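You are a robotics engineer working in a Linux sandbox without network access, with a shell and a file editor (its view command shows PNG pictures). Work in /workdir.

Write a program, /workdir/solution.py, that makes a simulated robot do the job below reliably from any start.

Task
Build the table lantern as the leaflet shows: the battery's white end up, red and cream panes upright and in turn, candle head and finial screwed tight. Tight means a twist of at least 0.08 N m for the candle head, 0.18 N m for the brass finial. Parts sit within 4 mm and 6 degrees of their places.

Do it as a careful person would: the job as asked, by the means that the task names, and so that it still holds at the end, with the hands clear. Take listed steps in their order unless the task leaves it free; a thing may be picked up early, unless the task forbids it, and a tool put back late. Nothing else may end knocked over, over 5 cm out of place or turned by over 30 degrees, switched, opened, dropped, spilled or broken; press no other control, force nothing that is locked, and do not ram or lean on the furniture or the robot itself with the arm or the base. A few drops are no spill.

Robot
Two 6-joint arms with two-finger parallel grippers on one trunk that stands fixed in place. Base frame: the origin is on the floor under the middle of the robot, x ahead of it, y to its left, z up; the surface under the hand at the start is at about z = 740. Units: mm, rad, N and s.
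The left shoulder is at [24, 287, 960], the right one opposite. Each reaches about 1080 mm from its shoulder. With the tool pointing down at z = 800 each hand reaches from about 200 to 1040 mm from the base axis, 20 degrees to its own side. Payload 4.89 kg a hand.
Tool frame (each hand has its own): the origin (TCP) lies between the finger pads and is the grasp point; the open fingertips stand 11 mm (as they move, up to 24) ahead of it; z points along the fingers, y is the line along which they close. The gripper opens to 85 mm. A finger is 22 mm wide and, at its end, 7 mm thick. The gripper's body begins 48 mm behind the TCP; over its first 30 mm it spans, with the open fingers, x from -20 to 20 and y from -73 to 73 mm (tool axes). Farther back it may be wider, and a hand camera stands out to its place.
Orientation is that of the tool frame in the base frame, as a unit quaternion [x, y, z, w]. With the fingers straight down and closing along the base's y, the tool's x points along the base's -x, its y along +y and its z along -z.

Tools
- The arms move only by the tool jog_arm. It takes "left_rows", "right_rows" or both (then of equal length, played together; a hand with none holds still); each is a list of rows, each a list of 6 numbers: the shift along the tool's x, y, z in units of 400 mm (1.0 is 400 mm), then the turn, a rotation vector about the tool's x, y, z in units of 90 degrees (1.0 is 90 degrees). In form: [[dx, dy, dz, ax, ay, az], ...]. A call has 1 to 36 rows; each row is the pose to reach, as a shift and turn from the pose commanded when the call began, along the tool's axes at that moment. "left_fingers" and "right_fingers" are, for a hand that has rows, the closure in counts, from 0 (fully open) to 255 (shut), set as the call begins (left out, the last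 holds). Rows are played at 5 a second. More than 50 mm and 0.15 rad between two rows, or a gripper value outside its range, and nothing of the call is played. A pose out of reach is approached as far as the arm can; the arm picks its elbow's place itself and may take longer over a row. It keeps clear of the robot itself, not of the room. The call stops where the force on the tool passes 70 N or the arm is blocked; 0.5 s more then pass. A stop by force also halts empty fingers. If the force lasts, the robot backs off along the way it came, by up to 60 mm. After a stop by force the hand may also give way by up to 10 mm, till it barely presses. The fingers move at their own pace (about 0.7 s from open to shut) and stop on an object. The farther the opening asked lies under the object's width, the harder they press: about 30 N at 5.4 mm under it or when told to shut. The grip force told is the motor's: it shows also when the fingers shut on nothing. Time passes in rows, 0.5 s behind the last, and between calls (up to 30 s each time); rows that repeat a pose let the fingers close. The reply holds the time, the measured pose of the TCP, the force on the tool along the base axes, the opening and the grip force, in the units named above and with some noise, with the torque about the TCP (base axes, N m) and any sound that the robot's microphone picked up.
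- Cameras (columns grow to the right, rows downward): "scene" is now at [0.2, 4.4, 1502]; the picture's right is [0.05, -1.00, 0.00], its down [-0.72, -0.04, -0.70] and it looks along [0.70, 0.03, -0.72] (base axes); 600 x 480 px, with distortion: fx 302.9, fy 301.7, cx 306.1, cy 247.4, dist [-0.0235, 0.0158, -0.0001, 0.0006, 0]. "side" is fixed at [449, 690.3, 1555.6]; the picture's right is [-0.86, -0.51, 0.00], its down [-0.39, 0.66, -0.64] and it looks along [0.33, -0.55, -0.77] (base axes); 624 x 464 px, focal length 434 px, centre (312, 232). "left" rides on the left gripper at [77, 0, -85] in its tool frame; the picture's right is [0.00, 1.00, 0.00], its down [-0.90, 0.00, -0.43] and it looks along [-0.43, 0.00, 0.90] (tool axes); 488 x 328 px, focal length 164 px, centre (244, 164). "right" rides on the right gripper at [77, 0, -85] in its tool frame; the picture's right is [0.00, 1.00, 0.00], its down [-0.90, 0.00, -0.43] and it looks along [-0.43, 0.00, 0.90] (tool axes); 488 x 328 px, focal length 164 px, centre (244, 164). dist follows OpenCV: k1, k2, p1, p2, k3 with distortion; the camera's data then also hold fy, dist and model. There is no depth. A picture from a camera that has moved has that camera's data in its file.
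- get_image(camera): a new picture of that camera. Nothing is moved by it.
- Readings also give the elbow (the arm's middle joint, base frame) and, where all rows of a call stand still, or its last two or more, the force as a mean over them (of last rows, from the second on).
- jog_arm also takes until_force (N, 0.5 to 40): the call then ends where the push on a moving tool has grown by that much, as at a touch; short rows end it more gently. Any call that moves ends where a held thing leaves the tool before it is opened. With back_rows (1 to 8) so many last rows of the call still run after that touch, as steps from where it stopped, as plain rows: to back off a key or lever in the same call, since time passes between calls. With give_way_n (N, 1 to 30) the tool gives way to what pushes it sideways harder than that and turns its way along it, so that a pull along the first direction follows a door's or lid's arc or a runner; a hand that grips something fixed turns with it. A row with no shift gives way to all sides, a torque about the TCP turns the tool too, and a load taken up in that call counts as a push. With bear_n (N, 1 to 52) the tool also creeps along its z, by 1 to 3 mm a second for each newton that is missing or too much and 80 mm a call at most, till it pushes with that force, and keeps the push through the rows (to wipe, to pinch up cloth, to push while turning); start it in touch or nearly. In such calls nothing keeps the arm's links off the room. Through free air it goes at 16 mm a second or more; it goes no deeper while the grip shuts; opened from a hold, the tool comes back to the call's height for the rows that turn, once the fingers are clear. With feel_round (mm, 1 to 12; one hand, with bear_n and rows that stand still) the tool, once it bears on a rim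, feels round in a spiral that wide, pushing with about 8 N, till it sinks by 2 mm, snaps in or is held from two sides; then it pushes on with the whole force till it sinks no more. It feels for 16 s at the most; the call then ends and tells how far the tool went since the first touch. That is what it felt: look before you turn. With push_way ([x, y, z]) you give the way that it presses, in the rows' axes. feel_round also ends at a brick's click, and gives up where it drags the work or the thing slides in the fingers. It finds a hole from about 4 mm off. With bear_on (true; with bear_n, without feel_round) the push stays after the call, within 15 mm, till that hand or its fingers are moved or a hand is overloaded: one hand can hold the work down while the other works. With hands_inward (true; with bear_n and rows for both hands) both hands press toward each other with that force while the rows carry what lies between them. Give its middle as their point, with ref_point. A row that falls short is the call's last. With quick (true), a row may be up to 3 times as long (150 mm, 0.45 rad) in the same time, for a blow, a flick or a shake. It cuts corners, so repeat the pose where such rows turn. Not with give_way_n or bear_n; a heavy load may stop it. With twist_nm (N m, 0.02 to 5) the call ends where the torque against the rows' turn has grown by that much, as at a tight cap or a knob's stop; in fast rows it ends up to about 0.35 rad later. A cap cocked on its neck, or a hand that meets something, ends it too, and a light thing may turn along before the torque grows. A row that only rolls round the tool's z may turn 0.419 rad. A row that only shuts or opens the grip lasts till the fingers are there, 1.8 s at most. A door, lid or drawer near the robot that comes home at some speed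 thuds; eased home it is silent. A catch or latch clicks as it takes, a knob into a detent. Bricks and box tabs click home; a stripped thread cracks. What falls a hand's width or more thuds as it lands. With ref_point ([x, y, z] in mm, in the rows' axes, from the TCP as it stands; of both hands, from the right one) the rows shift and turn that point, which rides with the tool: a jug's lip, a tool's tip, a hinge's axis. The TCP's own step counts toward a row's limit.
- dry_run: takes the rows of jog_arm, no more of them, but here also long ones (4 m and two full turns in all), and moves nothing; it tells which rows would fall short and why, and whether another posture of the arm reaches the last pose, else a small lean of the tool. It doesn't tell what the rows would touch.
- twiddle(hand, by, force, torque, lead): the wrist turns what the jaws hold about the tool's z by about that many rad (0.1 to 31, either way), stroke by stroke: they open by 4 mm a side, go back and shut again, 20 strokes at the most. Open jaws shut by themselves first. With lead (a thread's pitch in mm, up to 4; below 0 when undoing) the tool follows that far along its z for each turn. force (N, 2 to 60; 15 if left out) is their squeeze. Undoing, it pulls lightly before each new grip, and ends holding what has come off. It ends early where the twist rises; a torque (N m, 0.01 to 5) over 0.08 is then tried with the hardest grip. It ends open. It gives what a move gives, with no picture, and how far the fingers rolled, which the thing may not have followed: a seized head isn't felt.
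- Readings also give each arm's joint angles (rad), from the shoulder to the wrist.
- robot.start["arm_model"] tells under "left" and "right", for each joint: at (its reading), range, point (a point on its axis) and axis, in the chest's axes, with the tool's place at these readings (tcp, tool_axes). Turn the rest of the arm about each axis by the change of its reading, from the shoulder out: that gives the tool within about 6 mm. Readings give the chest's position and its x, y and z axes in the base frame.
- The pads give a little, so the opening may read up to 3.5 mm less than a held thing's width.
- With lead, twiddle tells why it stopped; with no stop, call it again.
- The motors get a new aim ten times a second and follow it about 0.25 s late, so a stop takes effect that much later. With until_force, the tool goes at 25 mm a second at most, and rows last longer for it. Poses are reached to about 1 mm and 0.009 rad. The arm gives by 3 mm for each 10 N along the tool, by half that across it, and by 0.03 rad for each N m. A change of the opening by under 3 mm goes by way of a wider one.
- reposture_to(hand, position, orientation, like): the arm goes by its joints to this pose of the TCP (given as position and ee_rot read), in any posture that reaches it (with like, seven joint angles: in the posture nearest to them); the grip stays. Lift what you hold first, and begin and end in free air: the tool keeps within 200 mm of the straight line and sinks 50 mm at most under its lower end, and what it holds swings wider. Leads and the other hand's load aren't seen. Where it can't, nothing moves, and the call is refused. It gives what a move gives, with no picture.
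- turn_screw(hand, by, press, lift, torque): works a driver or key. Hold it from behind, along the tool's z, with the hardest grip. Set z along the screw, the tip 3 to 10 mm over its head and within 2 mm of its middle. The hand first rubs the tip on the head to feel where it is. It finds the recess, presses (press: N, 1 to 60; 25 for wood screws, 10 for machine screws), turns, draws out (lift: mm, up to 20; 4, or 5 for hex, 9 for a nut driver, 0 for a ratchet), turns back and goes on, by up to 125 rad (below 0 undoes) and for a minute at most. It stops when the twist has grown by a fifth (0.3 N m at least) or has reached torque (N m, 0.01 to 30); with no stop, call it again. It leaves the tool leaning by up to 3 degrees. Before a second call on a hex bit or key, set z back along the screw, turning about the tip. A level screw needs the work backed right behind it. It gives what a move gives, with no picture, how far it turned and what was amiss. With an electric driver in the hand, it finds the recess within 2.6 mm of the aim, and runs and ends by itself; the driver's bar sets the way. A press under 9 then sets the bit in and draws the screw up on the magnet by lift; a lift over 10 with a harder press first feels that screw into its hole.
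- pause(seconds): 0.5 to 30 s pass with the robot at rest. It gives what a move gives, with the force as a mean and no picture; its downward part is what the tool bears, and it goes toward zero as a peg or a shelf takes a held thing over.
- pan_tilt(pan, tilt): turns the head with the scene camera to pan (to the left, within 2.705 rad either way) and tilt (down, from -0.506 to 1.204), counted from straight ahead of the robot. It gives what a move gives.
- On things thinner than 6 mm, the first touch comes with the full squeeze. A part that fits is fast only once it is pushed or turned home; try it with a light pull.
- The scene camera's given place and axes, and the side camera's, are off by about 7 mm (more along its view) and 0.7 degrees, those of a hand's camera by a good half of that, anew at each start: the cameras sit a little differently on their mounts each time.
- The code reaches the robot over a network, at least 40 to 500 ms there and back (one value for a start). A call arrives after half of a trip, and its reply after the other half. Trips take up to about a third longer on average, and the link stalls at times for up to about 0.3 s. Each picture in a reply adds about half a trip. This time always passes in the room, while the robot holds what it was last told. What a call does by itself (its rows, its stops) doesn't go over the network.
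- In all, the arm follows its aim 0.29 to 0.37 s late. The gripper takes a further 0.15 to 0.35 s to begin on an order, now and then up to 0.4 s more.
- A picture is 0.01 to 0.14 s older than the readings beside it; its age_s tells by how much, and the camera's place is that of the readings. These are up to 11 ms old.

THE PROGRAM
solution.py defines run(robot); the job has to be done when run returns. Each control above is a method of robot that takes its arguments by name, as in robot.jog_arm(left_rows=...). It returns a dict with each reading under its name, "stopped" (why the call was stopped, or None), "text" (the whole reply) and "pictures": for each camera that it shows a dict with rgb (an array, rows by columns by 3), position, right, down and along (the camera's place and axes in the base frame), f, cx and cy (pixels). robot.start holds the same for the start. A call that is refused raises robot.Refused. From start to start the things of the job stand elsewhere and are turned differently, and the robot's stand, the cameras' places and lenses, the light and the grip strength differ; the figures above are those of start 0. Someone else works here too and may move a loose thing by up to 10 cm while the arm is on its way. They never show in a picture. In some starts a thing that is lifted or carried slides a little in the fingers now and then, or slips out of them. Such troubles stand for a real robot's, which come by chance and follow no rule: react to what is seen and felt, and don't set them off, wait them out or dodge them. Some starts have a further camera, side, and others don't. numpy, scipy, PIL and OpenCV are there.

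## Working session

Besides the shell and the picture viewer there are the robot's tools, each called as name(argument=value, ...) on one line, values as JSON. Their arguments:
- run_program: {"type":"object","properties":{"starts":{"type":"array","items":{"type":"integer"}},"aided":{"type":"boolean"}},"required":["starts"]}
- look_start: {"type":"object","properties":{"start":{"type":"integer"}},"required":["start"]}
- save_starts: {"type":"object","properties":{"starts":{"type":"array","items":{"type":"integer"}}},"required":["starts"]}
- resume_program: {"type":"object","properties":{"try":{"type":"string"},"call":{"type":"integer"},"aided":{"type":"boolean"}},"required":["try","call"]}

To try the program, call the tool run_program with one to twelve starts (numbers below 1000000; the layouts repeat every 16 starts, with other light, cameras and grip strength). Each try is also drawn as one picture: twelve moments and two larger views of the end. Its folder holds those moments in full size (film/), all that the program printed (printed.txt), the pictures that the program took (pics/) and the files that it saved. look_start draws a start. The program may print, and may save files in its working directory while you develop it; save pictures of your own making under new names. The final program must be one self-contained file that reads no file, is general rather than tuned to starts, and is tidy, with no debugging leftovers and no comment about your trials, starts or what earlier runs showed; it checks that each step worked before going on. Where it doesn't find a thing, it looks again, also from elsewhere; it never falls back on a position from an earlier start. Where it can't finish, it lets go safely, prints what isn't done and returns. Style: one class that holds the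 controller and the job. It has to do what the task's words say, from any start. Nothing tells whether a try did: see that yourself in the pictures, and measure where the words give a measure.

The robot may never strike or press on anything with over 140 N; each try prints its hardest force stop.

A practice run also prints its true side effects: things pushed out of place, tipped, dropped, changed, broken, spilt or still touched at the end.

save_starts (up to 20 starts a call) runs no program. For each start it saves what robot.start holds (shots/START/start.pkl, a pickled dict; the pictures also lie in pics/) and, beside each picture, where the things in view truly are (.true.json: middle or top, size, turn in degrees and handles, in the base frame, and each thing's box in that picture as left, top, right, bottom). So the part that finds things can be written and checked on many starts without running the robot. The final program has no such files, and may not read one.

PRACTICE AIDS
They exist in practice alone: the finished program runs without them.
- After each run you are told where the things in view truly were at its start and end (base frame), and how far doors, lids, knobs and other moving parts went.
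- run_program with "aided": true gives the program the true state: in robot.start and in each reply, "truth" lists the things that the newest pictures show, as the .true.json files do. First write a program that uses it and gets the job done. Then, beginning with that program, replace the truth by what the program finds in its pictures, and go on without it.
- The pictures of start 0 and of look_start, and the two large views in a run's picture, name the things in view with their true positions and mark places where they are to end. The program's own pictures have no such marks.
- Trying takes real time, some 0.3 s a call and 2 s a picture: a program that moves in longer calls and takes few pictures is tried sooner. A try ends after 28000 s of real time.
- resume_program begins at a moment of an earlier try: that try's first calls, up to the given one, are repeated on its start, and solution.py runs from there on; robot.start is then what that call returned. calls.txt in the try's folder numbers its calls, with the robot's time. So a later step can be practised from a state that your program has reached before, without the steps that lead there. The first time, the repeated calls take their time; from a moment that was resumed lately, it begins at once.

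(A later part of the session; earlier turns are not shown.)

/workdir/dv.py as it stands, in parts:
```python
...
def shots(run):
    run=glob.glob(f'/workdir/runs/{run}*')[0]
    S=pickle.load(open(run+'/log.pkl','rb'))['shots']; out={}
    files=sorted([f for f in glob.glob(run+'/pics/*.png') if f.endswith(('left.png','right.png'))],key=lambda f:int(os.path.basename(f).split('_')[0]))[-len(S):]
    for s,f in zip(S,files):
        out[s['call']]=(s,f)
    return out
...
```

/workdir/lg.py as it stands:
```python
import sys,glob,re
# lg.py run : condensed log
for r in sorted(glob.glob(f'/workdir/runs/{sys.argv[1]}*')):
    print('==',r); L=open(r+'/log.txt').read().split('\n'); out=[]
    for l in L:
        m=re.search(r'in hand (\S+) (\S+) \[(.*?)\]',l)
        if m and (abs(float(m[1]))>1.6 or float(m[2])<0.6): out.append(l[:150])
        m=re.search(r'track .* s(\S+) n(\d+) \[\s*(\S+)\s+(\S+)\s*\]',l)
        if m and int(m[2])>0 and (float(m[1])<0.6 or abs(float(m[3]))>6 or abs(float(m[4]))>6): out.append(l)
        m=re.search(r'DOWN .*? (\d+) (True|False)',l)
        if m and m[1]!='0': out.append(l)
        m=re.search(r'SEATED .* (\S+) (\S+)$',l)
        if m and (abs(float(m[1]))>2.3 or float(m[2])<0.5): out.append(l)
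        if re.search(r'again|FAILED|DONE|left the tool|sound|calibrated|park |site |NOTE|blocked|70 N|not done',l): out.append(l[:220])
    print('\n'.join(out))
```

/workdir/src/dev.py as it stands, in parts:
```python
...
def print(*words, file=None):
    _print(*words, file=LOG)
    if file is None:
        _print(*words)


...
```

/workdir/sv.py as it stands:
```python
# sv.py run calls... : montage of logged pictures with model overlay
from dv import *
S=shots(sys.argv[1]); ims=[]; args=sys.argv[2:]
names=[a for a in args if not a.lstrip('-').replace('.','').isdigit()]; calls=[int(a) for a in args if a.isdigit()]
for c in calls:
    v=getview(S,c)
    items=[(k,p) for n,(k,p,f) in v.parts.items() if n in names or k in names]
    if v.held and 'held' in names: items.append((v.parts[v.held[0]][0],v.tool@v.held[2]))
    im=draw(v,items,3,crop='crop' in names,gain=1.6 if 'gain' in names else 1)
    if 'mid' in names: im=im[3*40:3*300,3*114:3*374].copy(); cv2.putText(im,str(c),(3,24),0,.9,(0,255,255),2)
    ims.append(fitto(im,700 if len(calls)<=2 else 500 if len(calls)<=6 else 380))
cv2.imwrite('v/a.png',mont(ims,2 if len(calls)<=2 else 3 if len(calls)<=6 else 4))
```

run_program(starts=[20,21], aided=true)

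```text
start 20: the program ran to its end; ended at 1133 s after 295 calls; force stops 0; side effects: none; picture: runs/024_start20/film.png
truly, at the start (base frame, mm): lantern base middle [807.0, 262.0, 772.0], turned -90.0 degrees; lantern post middle [798.0, 574.0, 817.0], turned -175.0 degrees; red lantern pane middle [869.0, 67.0, 808.0], turned -5.0 degrees; lantern post middle [805.0, 505.0, 817.0], turned -175.0 degrees; cream lantern pane middle [859.0, -37.0, 808.0], turned -5.0 degrees; lantern post middle [811.0, 435.0, 817.0], turned -175.0 degrees; red lantern pane middle [866.0, 32.0, 808.0], turned -5.0 degrees; lantern post middle [852.0, 579.0, 817.0], turned -175.0 degrees; cream lantern pane middle [856.0, -72.0, 808.0], turned -5.0 degrees; lantern post middle [858.0, 510.0, 817.0], turned -175.0 degrees; red lantern pane middle [862.0, -2.0, 808.0], turned -5.0 degrees; lantern post middle [865.0, 440.0, 817.0], turned -175.0 degrees; cream lantern pane middle [852.0, -107.0, 808.0], turned -5.0 degrees; blue battery middle [913.0, 692.0, 764.0], turned 148.0 degrees; frosted chimney middle [591.0, 203.0, 790.0], turned 166.0 degrees; lantern crown middle [651.0, 502.0, 779.0], turned -96.0 degrees
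truly, at the end (base frame, mm): lantern base middle [654.0, 77.0, 772.0], turned -93.0 degrees; lantern post middle [798.0, 574.0, 817.0], turned -175.0 degrees; red lantern pane middle [869.0, 67.0, 808.0], turned -5.0 degrees; lantern post middle [805.0, 505.0, 817.0], turned -175.0 degrees; cream lantern pane middle [859.0, -37.0, 808.0], turned -5.0 degrees; lantern post middle [813.0, 435.0, 817.0], turned -174.0 degrees; red lantern pane middle [866.0, 32.0, 808.0], turned -5.0 degrees; lantern post middle [852.0, 579.0, 817.0], turned -175.0 degrees; cream lantern pane middle [856.0, -72.0, 808.0], turned -5.0 degrees; lantern post middle [858.0, 510.0, 817.0], turned -175.0 degrees; red lantern pane middle [862.0, -2.0, 808.0], turned -5.0 degrees; lantern post middle [865.0, 440.0, 817.0], turned -175.0 degrees; cream lantern pane middle [852.0, -107.0, 808.0], turned -5.0 degrees; blue battery middle [654.0, 77.0, 797.0], turned 101.0 degrees; frosted chimney middle [654.0, 77.0, 816.0], turned 141.0 degrees; lantern crown middle [651.0, 502.0, 779.0], turned -96.0 degrees
the base slipped out of the fingers; looking again
the chimney has moved; looking again
the post slipped out of the fingers; looking again
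no hand can take the post as it lies; looking again
no hand can take the post as it lies; looking again
no hand can take the post as it lies; looking again
no hand can take the post as it lies; looking again
no hand can take the post as it lies; looking again
no hand can take the post as it lies; looking again
Not finished: the post could not be handled. Not set in: 6 x post, 6 x pane, 1 x crown, 1 x roof, 1 x finial.
DONE 295 cpu 499

start 21: the program ran to its end; ended at 1975 s after 681 calls; force stops 0; side effects: none; picture: runs/024_start21/film.png
truly, at the start (base frame, mm): lantern base middle [782.0, 278.0, 772.0], turned -91.0 degrees; lantern post middle [847.0, 612.0, 817.0], turned -176.0 degrees; red lantern pane middle [855.0, 52.0, 808.0], turned 3.0 degrees; lantern post middle [852.0, 542.0, 817.0], turned -176.0 degrees; cream lantern pane middle [860.0, -53.0, 808.0], turned 3.0 degrees; lantern post middle [856.0, 473.0, 817.0], turned -176.0 degrees; red lantern pane middle [857.0, 17.0, 808.0], turned 3.0 degrees; lantern post middle [901.0, 616.0, 817.0], turned -176.0 degrees; cream lantern pane middle [862.0, -88.0, 808.0], turned 3.0 degrees; lantern post middle [906.0, 546.0, 817.0], turned -176.0 degrees; red lantern pane middle [859.0, -18.0, 808.0], turned 3.0 degrees; lantern post middle [910.0, 476.0, 817.0], turned -176.0 degrees; cream lantern pane middle [864.0, -123.0, 808.0], turned 3.0 degrees; blue battery middle [577.0, 452.0, 764.0], turned 58.0 degrees; frosted chimney middle [586.0, 341.0, 790.0], turned 43.0 degrees; lantern crown middle [701.0, 504.0, 779.0], turned -86.0 degrees
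truly, at the end (base frame, mm): lantern base middle [637.0, 111.0, 772.0], turned -82.0 degrees; lantern post middle [628.0, 180.0, 821.0], turned 97.0 degrees; red lantern pane middle [699.0, 119.0, 829.0], turned -82.0 degrees; lantern post middle [693.0, 153.0, 821.0], turned 38.0 degrees; cream lantern pane middle [661.0, 168.0, 828.0], turned -21.0 degrees; lantern post middle [702.0, 84.0, 821.0], turned -22.0 degrees; red lantern pane middle [600.0, 160.0, 828.0], turned 38.0 degrees; lantern post middle [647.0, 42.0, 821.0], turned -82.0 degrees; cream lantern pane middle [575.0, 103.0, 828.0], turned 98.0 degrees; lantern post middle [581.0, 68.0, 821.0], turned -143.0 degrees; red lantern pane middle [613.0, 54.0, 828.0], turned -22.0 degrees; lantern post middle [573.0, 138.0, 821.0], turned 156.0 degrees; cream lantern pane middle [675.0, 62.0, 829.0], turned 38.0 degrees; blue battery middle [638.0, 111.0, 797.0], turned 21.0 degrees; frosted chimney middle [637.0, 110.0, 816.0], turned 35.0 degrees; lantern crown middle [637.0, 111.0, 921.0], turned -145.0 degrees
The lantern is built.
DONE 681 cpu 418
```

```bash
cd /workdir; grep -n "" runs/024_start20/log.txt | sed -n '/site/,$p' | cut -c1-220 | head -150; python3 lg.py 024_start21
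```

```text
55:[57] site [655.  75. 740.] 96.81975694986994 687.7863040218233 773.9832039521272
56:[57] park roof [ 685. -185.  740.] 167.16066327846784
57:[57] plan roof 1 6 ('left', '(-0.0,0.0,55.8 y-0.0 l180.0)', '(642.6,-23.3,795.8 y-15.5 l180.0)', 1)
58:[60]   track roof (640.7,-25.1,740.0 y-15.3 l0.0) s0.96 n125 [-1.88 -1.82]
59:[62]   track roof (640.8,-25.5,740.0 y-15.2 l0.0) s0.70 n121 [ 0.1  -0.41]
60:[68]   gripped 46.8 41.2 [0.6, 0.0, -0.4]
61:[70]   in hand -1.5 1.07 [0.98 0.98] pinch [ 0.15 -0.03 -1.37] foot [ 0.13  0.02 -1.37] [-0.06 -0.03  0.13]
62:[72]   in hand 0.0 1.08 [0.96 0.96] pinch [ 0.2  -0.04 -1.32] foot [ 0.15  0.01 -1.32] [-0.06 -0.06  0.17]
63:[74]     < jog_arm stopped in row 8 (left hand): touch
64:[74]   put down True (685.4,-184.6,741.5 y-15.4 l0.1) [-0.2, 1.0, -2.8]
65:[77]   track roof (686.0,-184.4,740.0 y-15.3 l0.0) s0.80 n118 [0.62 0.16]
66:[77] plan base 1 6 ('left', '(-0.0,-0.0,60.1 y15.0 l180.0)', '(807.4,261.7,800.1 y-14.4 l180.0)', 1)
67:[80]   track base (807.1,262.0,740.0 y-29.3 l0.0) s0.94 n153 [-0.27  0.31]
68:[82]   track base (807.2,261.8,740.0 y-29.2 l0.0) s0.86 n152 [ 0.04 -0.17]
69:[86]   gripped 24.1 42.3 [-1.8, -1.7, 0.4]
70:[88]   in hand 0.0 0.9 [0.82 0.86] pinch [ 0.27  0.01 -0.08] foot [ 0.25  0.03 -0.08] [-0.02 -0.04 -0.09]
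71:[89]     < jog_arm stopped in row 10 (left hand): the held thing left the tool; the commanded pose is now the measured one
72:the base slipped out of the fingers; looking again
73:[89] MARK mishap 89 t 274.7
74:[98]   candidate base 0.95 (809.4,262.6,740.0 y-28.8 l0.0) s0.94 n401
75:[98]   loose base (809.4,262.6,740.0 y-28.8 l0.0) s0.94 n401 0.5
76:[98]   loose base (801.0,257.1,888.1 y-30.0 l3.2) s0.22 n466 0.5
77:[98] FOUND base (809.4,262.6,740.0 y-28.8 l0.0) s0.94 n401 (809.4,262.6,740.0 y-28.8 l0.0)
78:[98] plan base 1 6 ('left', '(-0.0,-0.0,60.1 y15.0 l180.0)', '(809.4,262.6,800.1 y-13.8 l180.0)', 1)
79:[101]   track base (809.3,262.8,740.0 y-28.7 l0.0) s0.97 n152 [-0.15  0.18]
80:[103]   track base (809.4,262.5,740.0 y-28.7 l0.0) s0.85 n153 [ 0.1  -0.23]
81:[108]   gripped 23.7 41.7 [-0.2, -2.6, -0.1]
82:[110]   in hand 0.75 0.98 [0.85 0.88] pinch [ 0.18 -0.02  0.3 ] foot [ 0.15 -0.01  0.3 ] [-0.01 -0.04  0.03]
83:[113]   in hand 0.0 1.01 [0.87 0.88] pinch [ 0.28 -0.03  0.26] foot [ 0.21 -0.01  0.26] [-0.02 -0.09  0.1 ]
84:[115]     < jog_arm stopped in row 7 (left hand): touch
85:[115]   put down True (656.1,74.4,740.0 y-20.2 l0.3) [0.8, 0.0, -5.3]
86:[118]   track base (656.3,74.5,740.0 y-20.2 l0.0) s0.89 n141 [0.16 0.22]
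87:[123]   track base (655.8,74.2,740.0 y-20.4 l0.0) s0.95 n145 [-0.5  -0.22]
88:[125]   track base (656.3,74.8,740.0 y-20.4 l0.0) s0.93 n153 [0.43 0.56]
89:[127]   track base (656.8,74.7,740.0 y-20.4 l0.0) s0.95 n154 [ 0.54 -0.09]
90:[129]   track base (656.4,74.2,740.0 y-20.4 l0.0) s0.93 n164 [-0.35 -0.47]
91:[131]   track base (656.6,74.2,740.0 y-20.3 l0.0) s0.86 n170 [ 0.14 -0.06]
92:[134]   track base (656.4,74.2,740.0 y-20.4 l0.0) s0.91 n156 [-0.17 -0.01]
93:[137]   track base (656.6,74.2,740.0 y-20.3 l0.0) s0.83 n174 [0.21 0.05]
94:[139]   track base (656.7,74.1,740.0 y-20.3 l0.0) s0.90 n164 [ 0.05 -0.14]
95:[141]   track base (656.7,74.5,740.0 y-20.4 l0.0) s0.91 n162 [0.09 0.4 ]
96:[143]   track base (656.8,73.9,740.0 y-20.3 l0.0) s0.94 n148 [ 0.06 -0.59]
97:[143] calibrated right 10 [ 1.   -0.93  6.19  1.53 -2.13  5.92  0.15] [0.96 0.93 0.95 0.93 0.86 0.91 0.83 0.89 0.92 0.95]
98:[143] MARK cal t 427.9
99:[143] plan battery 1 24 ('left', '(-3.1,-0.8,54.1 y15.0 l165.0)', '(910.4,691.5,794.1 y15.0 l165.0)', 41)
100:[149]   track battery (913.7,692.0,740.0 y-0.0 l0.0) s0.98 n42 [ 0.16 -0.29]
101:[151]   track battery (914.2,692.0,740.0 y-0.0 l0.0) s0.88 n54 [0.51 0.04]
102:[155]   gripped 13.8 41.7 [-0.5, 0.0, 0.3]
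103:[157]   in hand 0.0 0.87 [0.94 0.93] pinch [-0.02 -0.09 -0.1 ] foot [-0.02 -0.09 -0.1 ] [ 0.01 -0.   -0.  ]
104:[161]   track base (656.5,74.4,740.0 y-20.3 l0.0) s0.92 n164 [-0.02  0.13]
105:[161]   in hand 0.75 0.95 [0.95] pinch [ 0.05 -0.16  0.59] foot [ 0.04 -0.18  0.6 ] [ 0.02 -0.01  0.  ]
106:[165]     < jog_arm stopped in row 10 (left hand): touch
107:[166]   track base (656.8,74.1,740.0 y-20.2 l0.0) s0.91 n141 [ 0.24 -0.35]
108:[166]   in hand -0.75 0.84 [0.81] pinch [-0.14 -0.14 -0.29] foot [-0.15 -0.15 -0.29] [ 0.02 -0.01  0.  ]
109:[166] DOWN battery 0 True [ 0.23 -0.19 34.12] [-0.11  0.02  5.  ]
110:[169]   track base (657.0,74.4,740.0 y-20.3 l0.0) s0.91 n203 [0.19 0.28]
111:[169] SEATED battery (656.6,74.6,772.6 y-35.3 l0.1) s0.93 n31 [-0.34  0.2   0.12]
112:[169] MARK battery t 508.3
113:[169] plan candle head 1 24 ('left', '(-0.0,0.0,37.4 y-0.0 l180.0)', '(576.8,317.7,777.4 y-0.0 l180.0)', 0)
114:[172]   track candle head (577.2,317.8,740.0 y-0.0 l0.0) s0.73 n31 [0.43 0.03]
115:[174]   track candle head (576.9,317.5,740.0 y-0.0 l0.0) s0.88 n36 [-0.36 -0.21]
116:[179]   gripped 33.3 41.5 [-0.8, -0.2, 0.7]
117:[181]   in hand 1.5 1.03 [1. 1.] pinch [-0.18  0.02  1.38] foot [-0.18  0.02  1.38] [ 0.01 -0.    0.  ]
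118:[184]   track base (656.3,74.6,740.0 y-20.3 l0.0) s0.94 n144 [-0.7   0.18]
119:[184]   in hand 0.0 1.01 [0.97] pinch [-0.24  0.04  1.39] foot [-0.24  0.03  1.39] [ 0.02 -0.01 -0.  ]
120:[188]     < jog_arm stopped in row 10 (left hand): touch
121:[189]   track base (655.8,74.9,740.0 y-20.1 l0.0) s0.87 n95 [-0.46  0.31]
122:[189]   in hand 0.0 0.99 [0.94] pinch [-0.27  0.04  1.44] foot [-0.28  0.03  1.44] [ 0.02 -0.01 -0.  ]
123:[189] DOWN candle head 0 True [-0.43  0.14 28.31] [ 0.83 -0.07  4.41]
124:[190]     < twiddle fingers rolled: 15.603 | strokes: 8 | stopped: the twist at the wrist rose to the torque asked for
125:[190]   twiddle [-1.12  1.84 94.5 ]
126:[193]   track base (655.0,76.9,740.0 y-32.2 l0.0) s0.95 n156 [-0.82  2.08]
127:[193] SEATED candle head (655.1,76.7,794.2 y-32.2 l0.1) s0.89 n35 [ 0.13 -0.27 -0.05]
128:[193] MARK candle head t 637.0
129:[193] plan chimney 1 24 ('right', '(-0.0,-0.0,94.6 y45.0 l180.0)', '(591.8,203.7,834.6 y45.0 l180.0)', 0)
130:[198]   track chimney (591.9,203.5,740.0 y-0.0 l0.0) s0.72 n51 [ 0.09 -0.25]
131:[200]   poor chimney (593.2,203.6,740.0 y-0.0 l0.0) s0.02 n61
132:[200]   candidate chimney 0.8 (678.6,248.8,740.0 y-0.0 l0.0) s0.95 n55
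133:[200]   candidate chimney 0.58 (636.0,228.9,740.0 y-0.0 l0.0) s0.26 n68
134:[200]   track chimney (678.6,248.8,740.0 y-0.0 l0.0) s0.95 n55 [86.73 45.31]
135:the chimney has moved; looking again
136:[200] MARK mishap 200 t 662.6
137:[212]   candidate chimney 0.57 (677.8,248.3,740.0 y-0.0 l0.0) s0.83 n161
138:[212]   candidate chimney 0.21 (516.8,-6.1,740.0 y-0.0 l0.0) s0.20 n63
139:[212]   candidate chimney 0.2 (958.0,359.8,740.0 y-0.0 l0.0) s0.25 n64
140:[212]   candidate chimney 0.17 (918.7,290.5,740.0 y-0.0 l0.0) s0.13 n150
141:[212]   candidate chimney 0.16 (734.9,154.1,740.0 y-0.0 l0.0) s0.17 n93
142:[212]   loose chimney (677.7,248.3,740.0 y0.0 l0.0) s0.82 n161 0.09
143:[212]   loose chimney (932.5,307.1,820.8 y159.9 l129.0) s0.35 n65 0.25
144:[212]   loose chimney (1009.5,166.0,766.3 y168.8 l90.0) s0.15 n111 0.3
145:[212]   loose chimney (977.8,266.9,752.4 y156.7 l15.0) s0.30 n75 0.24
146:[212]   loose chimney (677.7,248.3,740.0 y-0.0 l0.0) s0.82 n161 0.09
147:[212]   loose chimney (644.6,75.2,766.9 y-32.2 l3.0) s0.37 n126 0.12
148:[212] FOUND chimney (677.7,248.3,740.0 y0.0 l0.0) s0.82 n161 (677.7,248.3,740.0 y0.0 l0.0)
149:[212] plan chimney 1 24 ('left', '(-0.0,0.0,94.6 y-0.0 l180.0)', '(677.7,248.3,834.6 y0.0 l180.0)', 0)
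150:[214]   track chimney (678.0,248.4,740.0 y0.0 l0.0) s0.92 n51 [0.29 0.11]
151:[216]   track chimney (678.2,248.3,740.0 y0.0 l0.0) s0.75 n61 [ 0.13 -0.14]
152:[220]   gripped 53.0 41.2 [-0.8, 0.3, 2.7]
153:[222]   in hand -0.75 0.65 [0.84 0.84] pinch [ 0.42  0.09 -0.77] foot [ 0.45  0.13 -0.77] [-0.03  0.02 -0.  ]
154:[224]   track base (654.8,77.3,740.0 y-32.2 l0.0) s0.89 n103 [-0.21  0.32]
155:[224]   in hand 0.0 0.98 [0.92] pinch [ 0.66  0.1  -1.11] foot [ 0.69  0.16 -1.11] [-0.04  0.02 -0.  ]
156:[230]     < jog_arm stopped in row 6 (left hand): touch
157:[231]   track base (655.0,77.1,740.0 y-32.3 l0.0) s0.96 n79 [ 0.18 -0.13]
158:[231]   in hand 0.0 1.01 [0.97] pinch [ 0.82  0.05 -1.36] foot [ 0.9   0.09 -1.36] [-0.03  0.05  0.  ]
159:[231] DOWN chimney 0 True [-0.02  0.03 96.41] [ 0.42 -0.2   1.54]
160:[234]   track base (655.2,77.4,740.0 y-32.4 l0.0) s0.91 n155 [0.25 0.26]
161:[234] SEATED chimney (655.0,77.5,767.2 y-17.3 l0.0) s0.86 n59 [-0.23  0.12  1.2 ]
162:[234] MARK chimney t 757.7
163:[234] plan post 1 1 ('left', '(-0.0,-0.0,132.4 y90.0 l180.0)', '(811.5,437.9,878.4 y-84.3 l180.0)', 39)
164:[237]   track post rack (833.4,507.4,740.0 y5.4 l0.0) s0.81 n72 [ 1.99 -2.88]
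165:[237]   in rack (812.5,435.3,746.0 y-174.4 l0.3) s0.95 n53 [-0.52  0.11  0.  ]
166:[237]   in rack (805.9,504.8,746.0 y-173.8 l0.3) s0.87 n42 [-0.63 -0.07  0.  ]
167:[237]   in rack (798.7,574.2,746.0 y-174.5 l0.2) s0.95 n22 [-1.28 -0.37  0.  ]
168:[237]   in rack (866.3,440.2,746.0 y-174.4 l0.3) s0.96 n55 [-0.48 -0.05  0.  ]
169:[237]   in rack (859.8,510.1,746.0 y-174.1 l0.4) s0.95 n44 [-0.5   0.22  0.  ]
170:[237]   in rack (853.4,580.2,746.0 y-175.0 l0.4) s0.71 n24 [-0.33  0.57  0.  ]
171:[239]   track post rack (833.0,507.5,740.0 y5.4 l0.0) s0.85 n74 [-0.35  0.08]
172:[239]   in rack (812.1,435.4,746.0 y-174.3 l0.1) s0.96 n57 [-0.12  0.06 -0.  ]
173:[239]   in rack (805.5,504.8,746.0 y-173.0 l0.2) s0.91 n42 [-0.01 -0.04 -0.  ]
174:[239]   in rack (798.3,573.9,746.0 y-174.2 l0.2) s0.95 n17 [ 0.01 -0.29 -0.  ]
175:[239]   in rack (866.2,440.3,746.0 y-174.3 l0.4) s0.93 n45 [ 0.14 -0.02  0.  ]
176:[239]   in rack (859.4,510.2,746.0 y-173.9 l0.3) s0.93 n46 [0.01 0.01 0.  ]
177:[239]   in rack (852.7,580.7,746.0 y-175.5 l0.4) s0.87 n18 [-0.23  0.42 -0.  ]
178:[242]   gripped 18.8 41.7 [-0.5, 0.5, 1.3]
179:the post slipped out of the fingers; looking again
180:[243] MARK mishap 243 t 780.9
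181:[252]   loose post (813.8,435.4,740.0 y-172.8 l0.0) s0.69 n158 0.13
182:[252]   loose post (797.6,404.8,787.4 y-127.9 l104.9) s0.47 n107 0.18
183:[252]   loose post (799.3,545.7,747.9 y-85.0 l90.0) s0.79 n19 0.07
184:[252]   loose post (814.0,435.5,780.5 y-171.8 l0.2) s0.47 n231 0.12
185:[252]   loose post (714.7,39.7,740.0 y-32.4 l0.0) s0.00 n0 -0.0
186:[252] FOUND post (799.3,545.7,747.9 y-85.0 l90.0) s0.79 n19 (799.3,545.7,747.9 y-85.0 l90.0)
187:[252] plan post 1 108 False
188:[252] plan post 56 108 ('left', '(-15.9,9.2,108.2 y150.0 l105.0)', '(604.6,643.7,766.2 y35.0 l165.0)', 8)
189:[252] plan post 1 1 False
190:no hand can take the post as it lies; looking again
191:[252] MARK mishap 252 t 804.5
192:[260]   loose post (813.4,435.7,882.2 y4.2 l180.0) s0.64 n163 0.1
193:[260]   loose post (929.0,447.6,748.0 y5.2 l85.9) s0.40 n73 0.09
194:[260]   loose post (809.7,429.6,880.9 y52.4 l86.8) s0.43 n189 0.23
195:[260]   loose post (799.3,546.1,747.9 y-84.6 l90.0) s1.00 n21 0.06
196:[260]   loose post (714.7,39.7,740.0 y-32.4 l0.0) s0.00 n0 -0.0
197:[260] FOUND post (799.3,546.1,747.9 y-84.6 l90.0) s1.00 n21 (799.3,546.1,747.9 y-84.6 l90.0)
198:[260] plan post 1 108 False
199:[260] plan post 55 108 ('left', '(-15.9,9.2,108.2 y150.0 l105.0)', '(604.8,643.5,766.2 y35.4 l165.0)', 8)
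200:[260] plan post 1 1 False
201:no hand can take the post as it lies; looking again
202:[260] MARK mishap 260 t 862.4
203:[268]   loose post (814.1,435.1,740.0 y-176.4 l0.0) s0.70 n164 0.18
204:[268]   loose post (878.7,561.1,754.0 y-90.6 l79.0) s0.25 n87 0.22
== /workdir/runs/024_start21Traceback (most recent call last):
  File "/workdir/lg.py", line 13, in <module>
    if m and (abs(float(m[1]))>2.3 or float(m[2])<0.5): out.append(l)
                                      ~~~~~^^^^^^
ValueError: could not convert string to float: ']'
```

```bash
cd /workdir; sed -i 's/^        m=re.search(r.SEATED.*$/        m=re.search(r"SEATED .* s(\\S+) n",l)/; s/if m and (abs(float(m\[1\]))>2.3 or float(m\[2\])<0.5): out.append(l)/if m and float(m[1])<0.8: out.append(l)/; s/again|FAILED/again|FOUND|SQUARE|Not fin|FAILED/' lg.py; python3 lg.py 024_start21; python3 - <<'EOF'
from dv import *
S=shots('024_start20'); print([c for c in S if 240<c<262])
EOF
python3 sv.py 024_start20 247 250 252 gain post
```

```text
== /workdir/runs/024_start21
[20]   track base (788.5,279.8,740.0 y-30.9 l0.0) s0.84 n153 [ 7.41 -5.1 ]
[22]   track base (784.3,283.9,740.0 y-31.0 l0.0) s0.48 n159 [-4.23  4.1 ]
[24]   track base (780.1,283.6,740.0 y-31.0 l0.0) s0.49 n167 [-4.18 -0.32]
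[27]   track base (777.4,279.8,740.0 y-31.0 l0.0) s0.47 n159 [-2.71 -3.79]
[30]   track base (775.0,275.6,740.0 y-30.7 l0.0) s0.41 n173 [-2.42 -4.2 ]
[32]   track base (781.1,272.7,740.0 y-31.0 l0.0) s0.50 n161 [ 3.68 -7.04]
[34]   track base (787.4,274.8,740.0 y-31.2 l0.0) s0.57 n163 [6.33 2.02]
[36]   track base (780.9,271.5,740.0 y-31.2 l0.0) s0.87 n147 [-6.5  -3.23]
[36] calibrated left 10 [-1.85  4.8  -0.23 -6.47  2.64  5.67 -0.14] [0.89 0.88 0.91 0.87 0.84 0.93 0.84 0.87 0.9  0.87]
[42]   track base (777.6,285.2,740.0 y-31.0 l0.0) s0.51 n156 [0.88 5.91]
[45]   track base (784.2,290.4,740.0 y-30.6 l0.0) s0.47 n165 [6.58 5.22]
[47]   track base (781.1,283.2,740.0 y-31.4 l0.0) s0.53 n172 [-3.07 -7.17]
[47] calibrated right 4 [-3.55 -1.06  5.94 -3.2   3.77  2.77  1.67] [0.9  0.78 0.59 0.68]
[59]   track base (777.8,285.2,740.0 y-30.9 l0.0) s0.53 n156 [0.81 5.73]
[62]   track base (783.9,290.2,740.0 y-30.6 l0.0) s0.50 n168 [6.07 5.02]
[64]   track base (781.1,283.3,740.0 y-31.7 l0.0) s0.54 n171 [-2.84 -6.85]
[64] calibrated right 4 [-3.63 -1.63  5.4  -5.23  3.97  3.71  1.87] [0.9  0.78 0.59 0.66]
[74]   track base (776.4,279.5,740.0 y-30.6 l0.0) s0.62 n146 [-6.34  1.2 ]
[76]   track base (777.8,284.8,740.0 y-31.0 l0.0) s0.53 n156 [1.47 5.31]
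[79]   track base (783.8,290.3,740.0 y-30.8 l0.0) s0.47 n166 [5.9  5.46]
[81]   track base (781.0,283.3,740.0 y-31.6 l0.0) s0.54 n173 [-2.76 -6.99]
[81] calibrated right 4 [-3.21 -1.45  6.04 -4.33  2.23  2.06  1.63] [0.9  0.76 0.62 0.71]
[91] site [640. 110. 740.] 84.96609071445718 657.6473218982952 785.6844150166147
[91] park candle head [795. 130. 740.] 161.79312553915682
[110] park finial [645. 290. 740.] 106.98745186864832
[172] calibrated right 10 [-3.79  0.02 10.38 -1.07 -3.47  3.56  0.12] [0.94 0.88 0.9  0.89 0.85 0.89 0.82 0.9  0.89 0.91]
[195] SEATED battery (640.4,110.2,773.2 y-32.6 l0.1) s0.77 n31 [ 0.01 -0.22  0.69]
[231]   in hand 0.0 0.55 [0.78 0.8 ] pinch [ 0.35  0.   -0.29] foot [ 0.39 -0.03 -0.29] [ 0.02  0.02 -0.  ]
[247]   track post rack (880.6,545.0,740.0 y4.0 l0.0) s0.79 n56 [10.38  0.37]
[378] DOWN post 1 True [ 0.02 -0.07 18.18] [-0.44 -0.42  1.15]
[410]   track pane rack (860.0,-37.9,740.0 y2.9 l0.0) s0.85 n76 [ 5.6 -7.6]
[433]   in hand 0.0 0.48 [0.78] pinch [ 0.14 -0.33 -1.3 ] foot [ 0.17 -0.25 -1.3 ] [-0.05  0.01 -0.19]
[438]   in hand -0.0 0.19 [0.85] pinch [ 0.14 -0.31 -1.21] foot [ 0.17 -0.22 -1.21] [-0.05  0.01 -0.13]
[469]   in hand -0.0 0.27 [0.77] pinch [-0.12  0.15 -0.2 ] foot [-0.16  0.34 -0.19] [-0.09 -0.02  0.04]
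[497]   in hand 0.0 0.39 [0.97] pinch [ 0.05 -0.07 -0.02] foot [ 0.07 -0.23 -0.03] [ 0.04  0.01 -0.19]
[530]   in hand -0.0 0.5 [0.55] pinch [ 0.55 -0.12  2.15] foot [ 0.54 -0.06  2.15] [-0.14 -0.   -0.41]
[578]   in hand 0.0 0.34 [0.93] pinch [ 0.06  0.08 -1.44] foot [ 0.02  0.26 -1.44] [-0.09 -0.02 -0.37]
[586]   track crown (700.8,503.6,740.0 y-25.7 l0.0) s0.88 n102 [7.09 0.99]
[677] SQUARE (637.6,110.7,740.0 y-23.4 l0.0) s0.70 n128 (637.3,111.5,900.0 y35.8 l0.0) s0.80 n288 (0.3,0.8,0.0 y-0.9 l0.0)
DONE 681 cpu 418
[248, 250, 252, 256, 258, 260]Traceback (most recent call last):
  File "/workdir/sv.py", line 6, in <module>
    v=getview(S,c)
  File "/workdir/dv.py", line 37, in getview
    s,f=S[call]; rgb=cv2.imread(f)[:,:,::-1]; t=s['told']
        ~^^^^^^
KeyError: 247
```

```bash
cd /workdir; python3 sv.py 024_start20 248 250 252 256 258 260 gain
```

```text
(no output)
```

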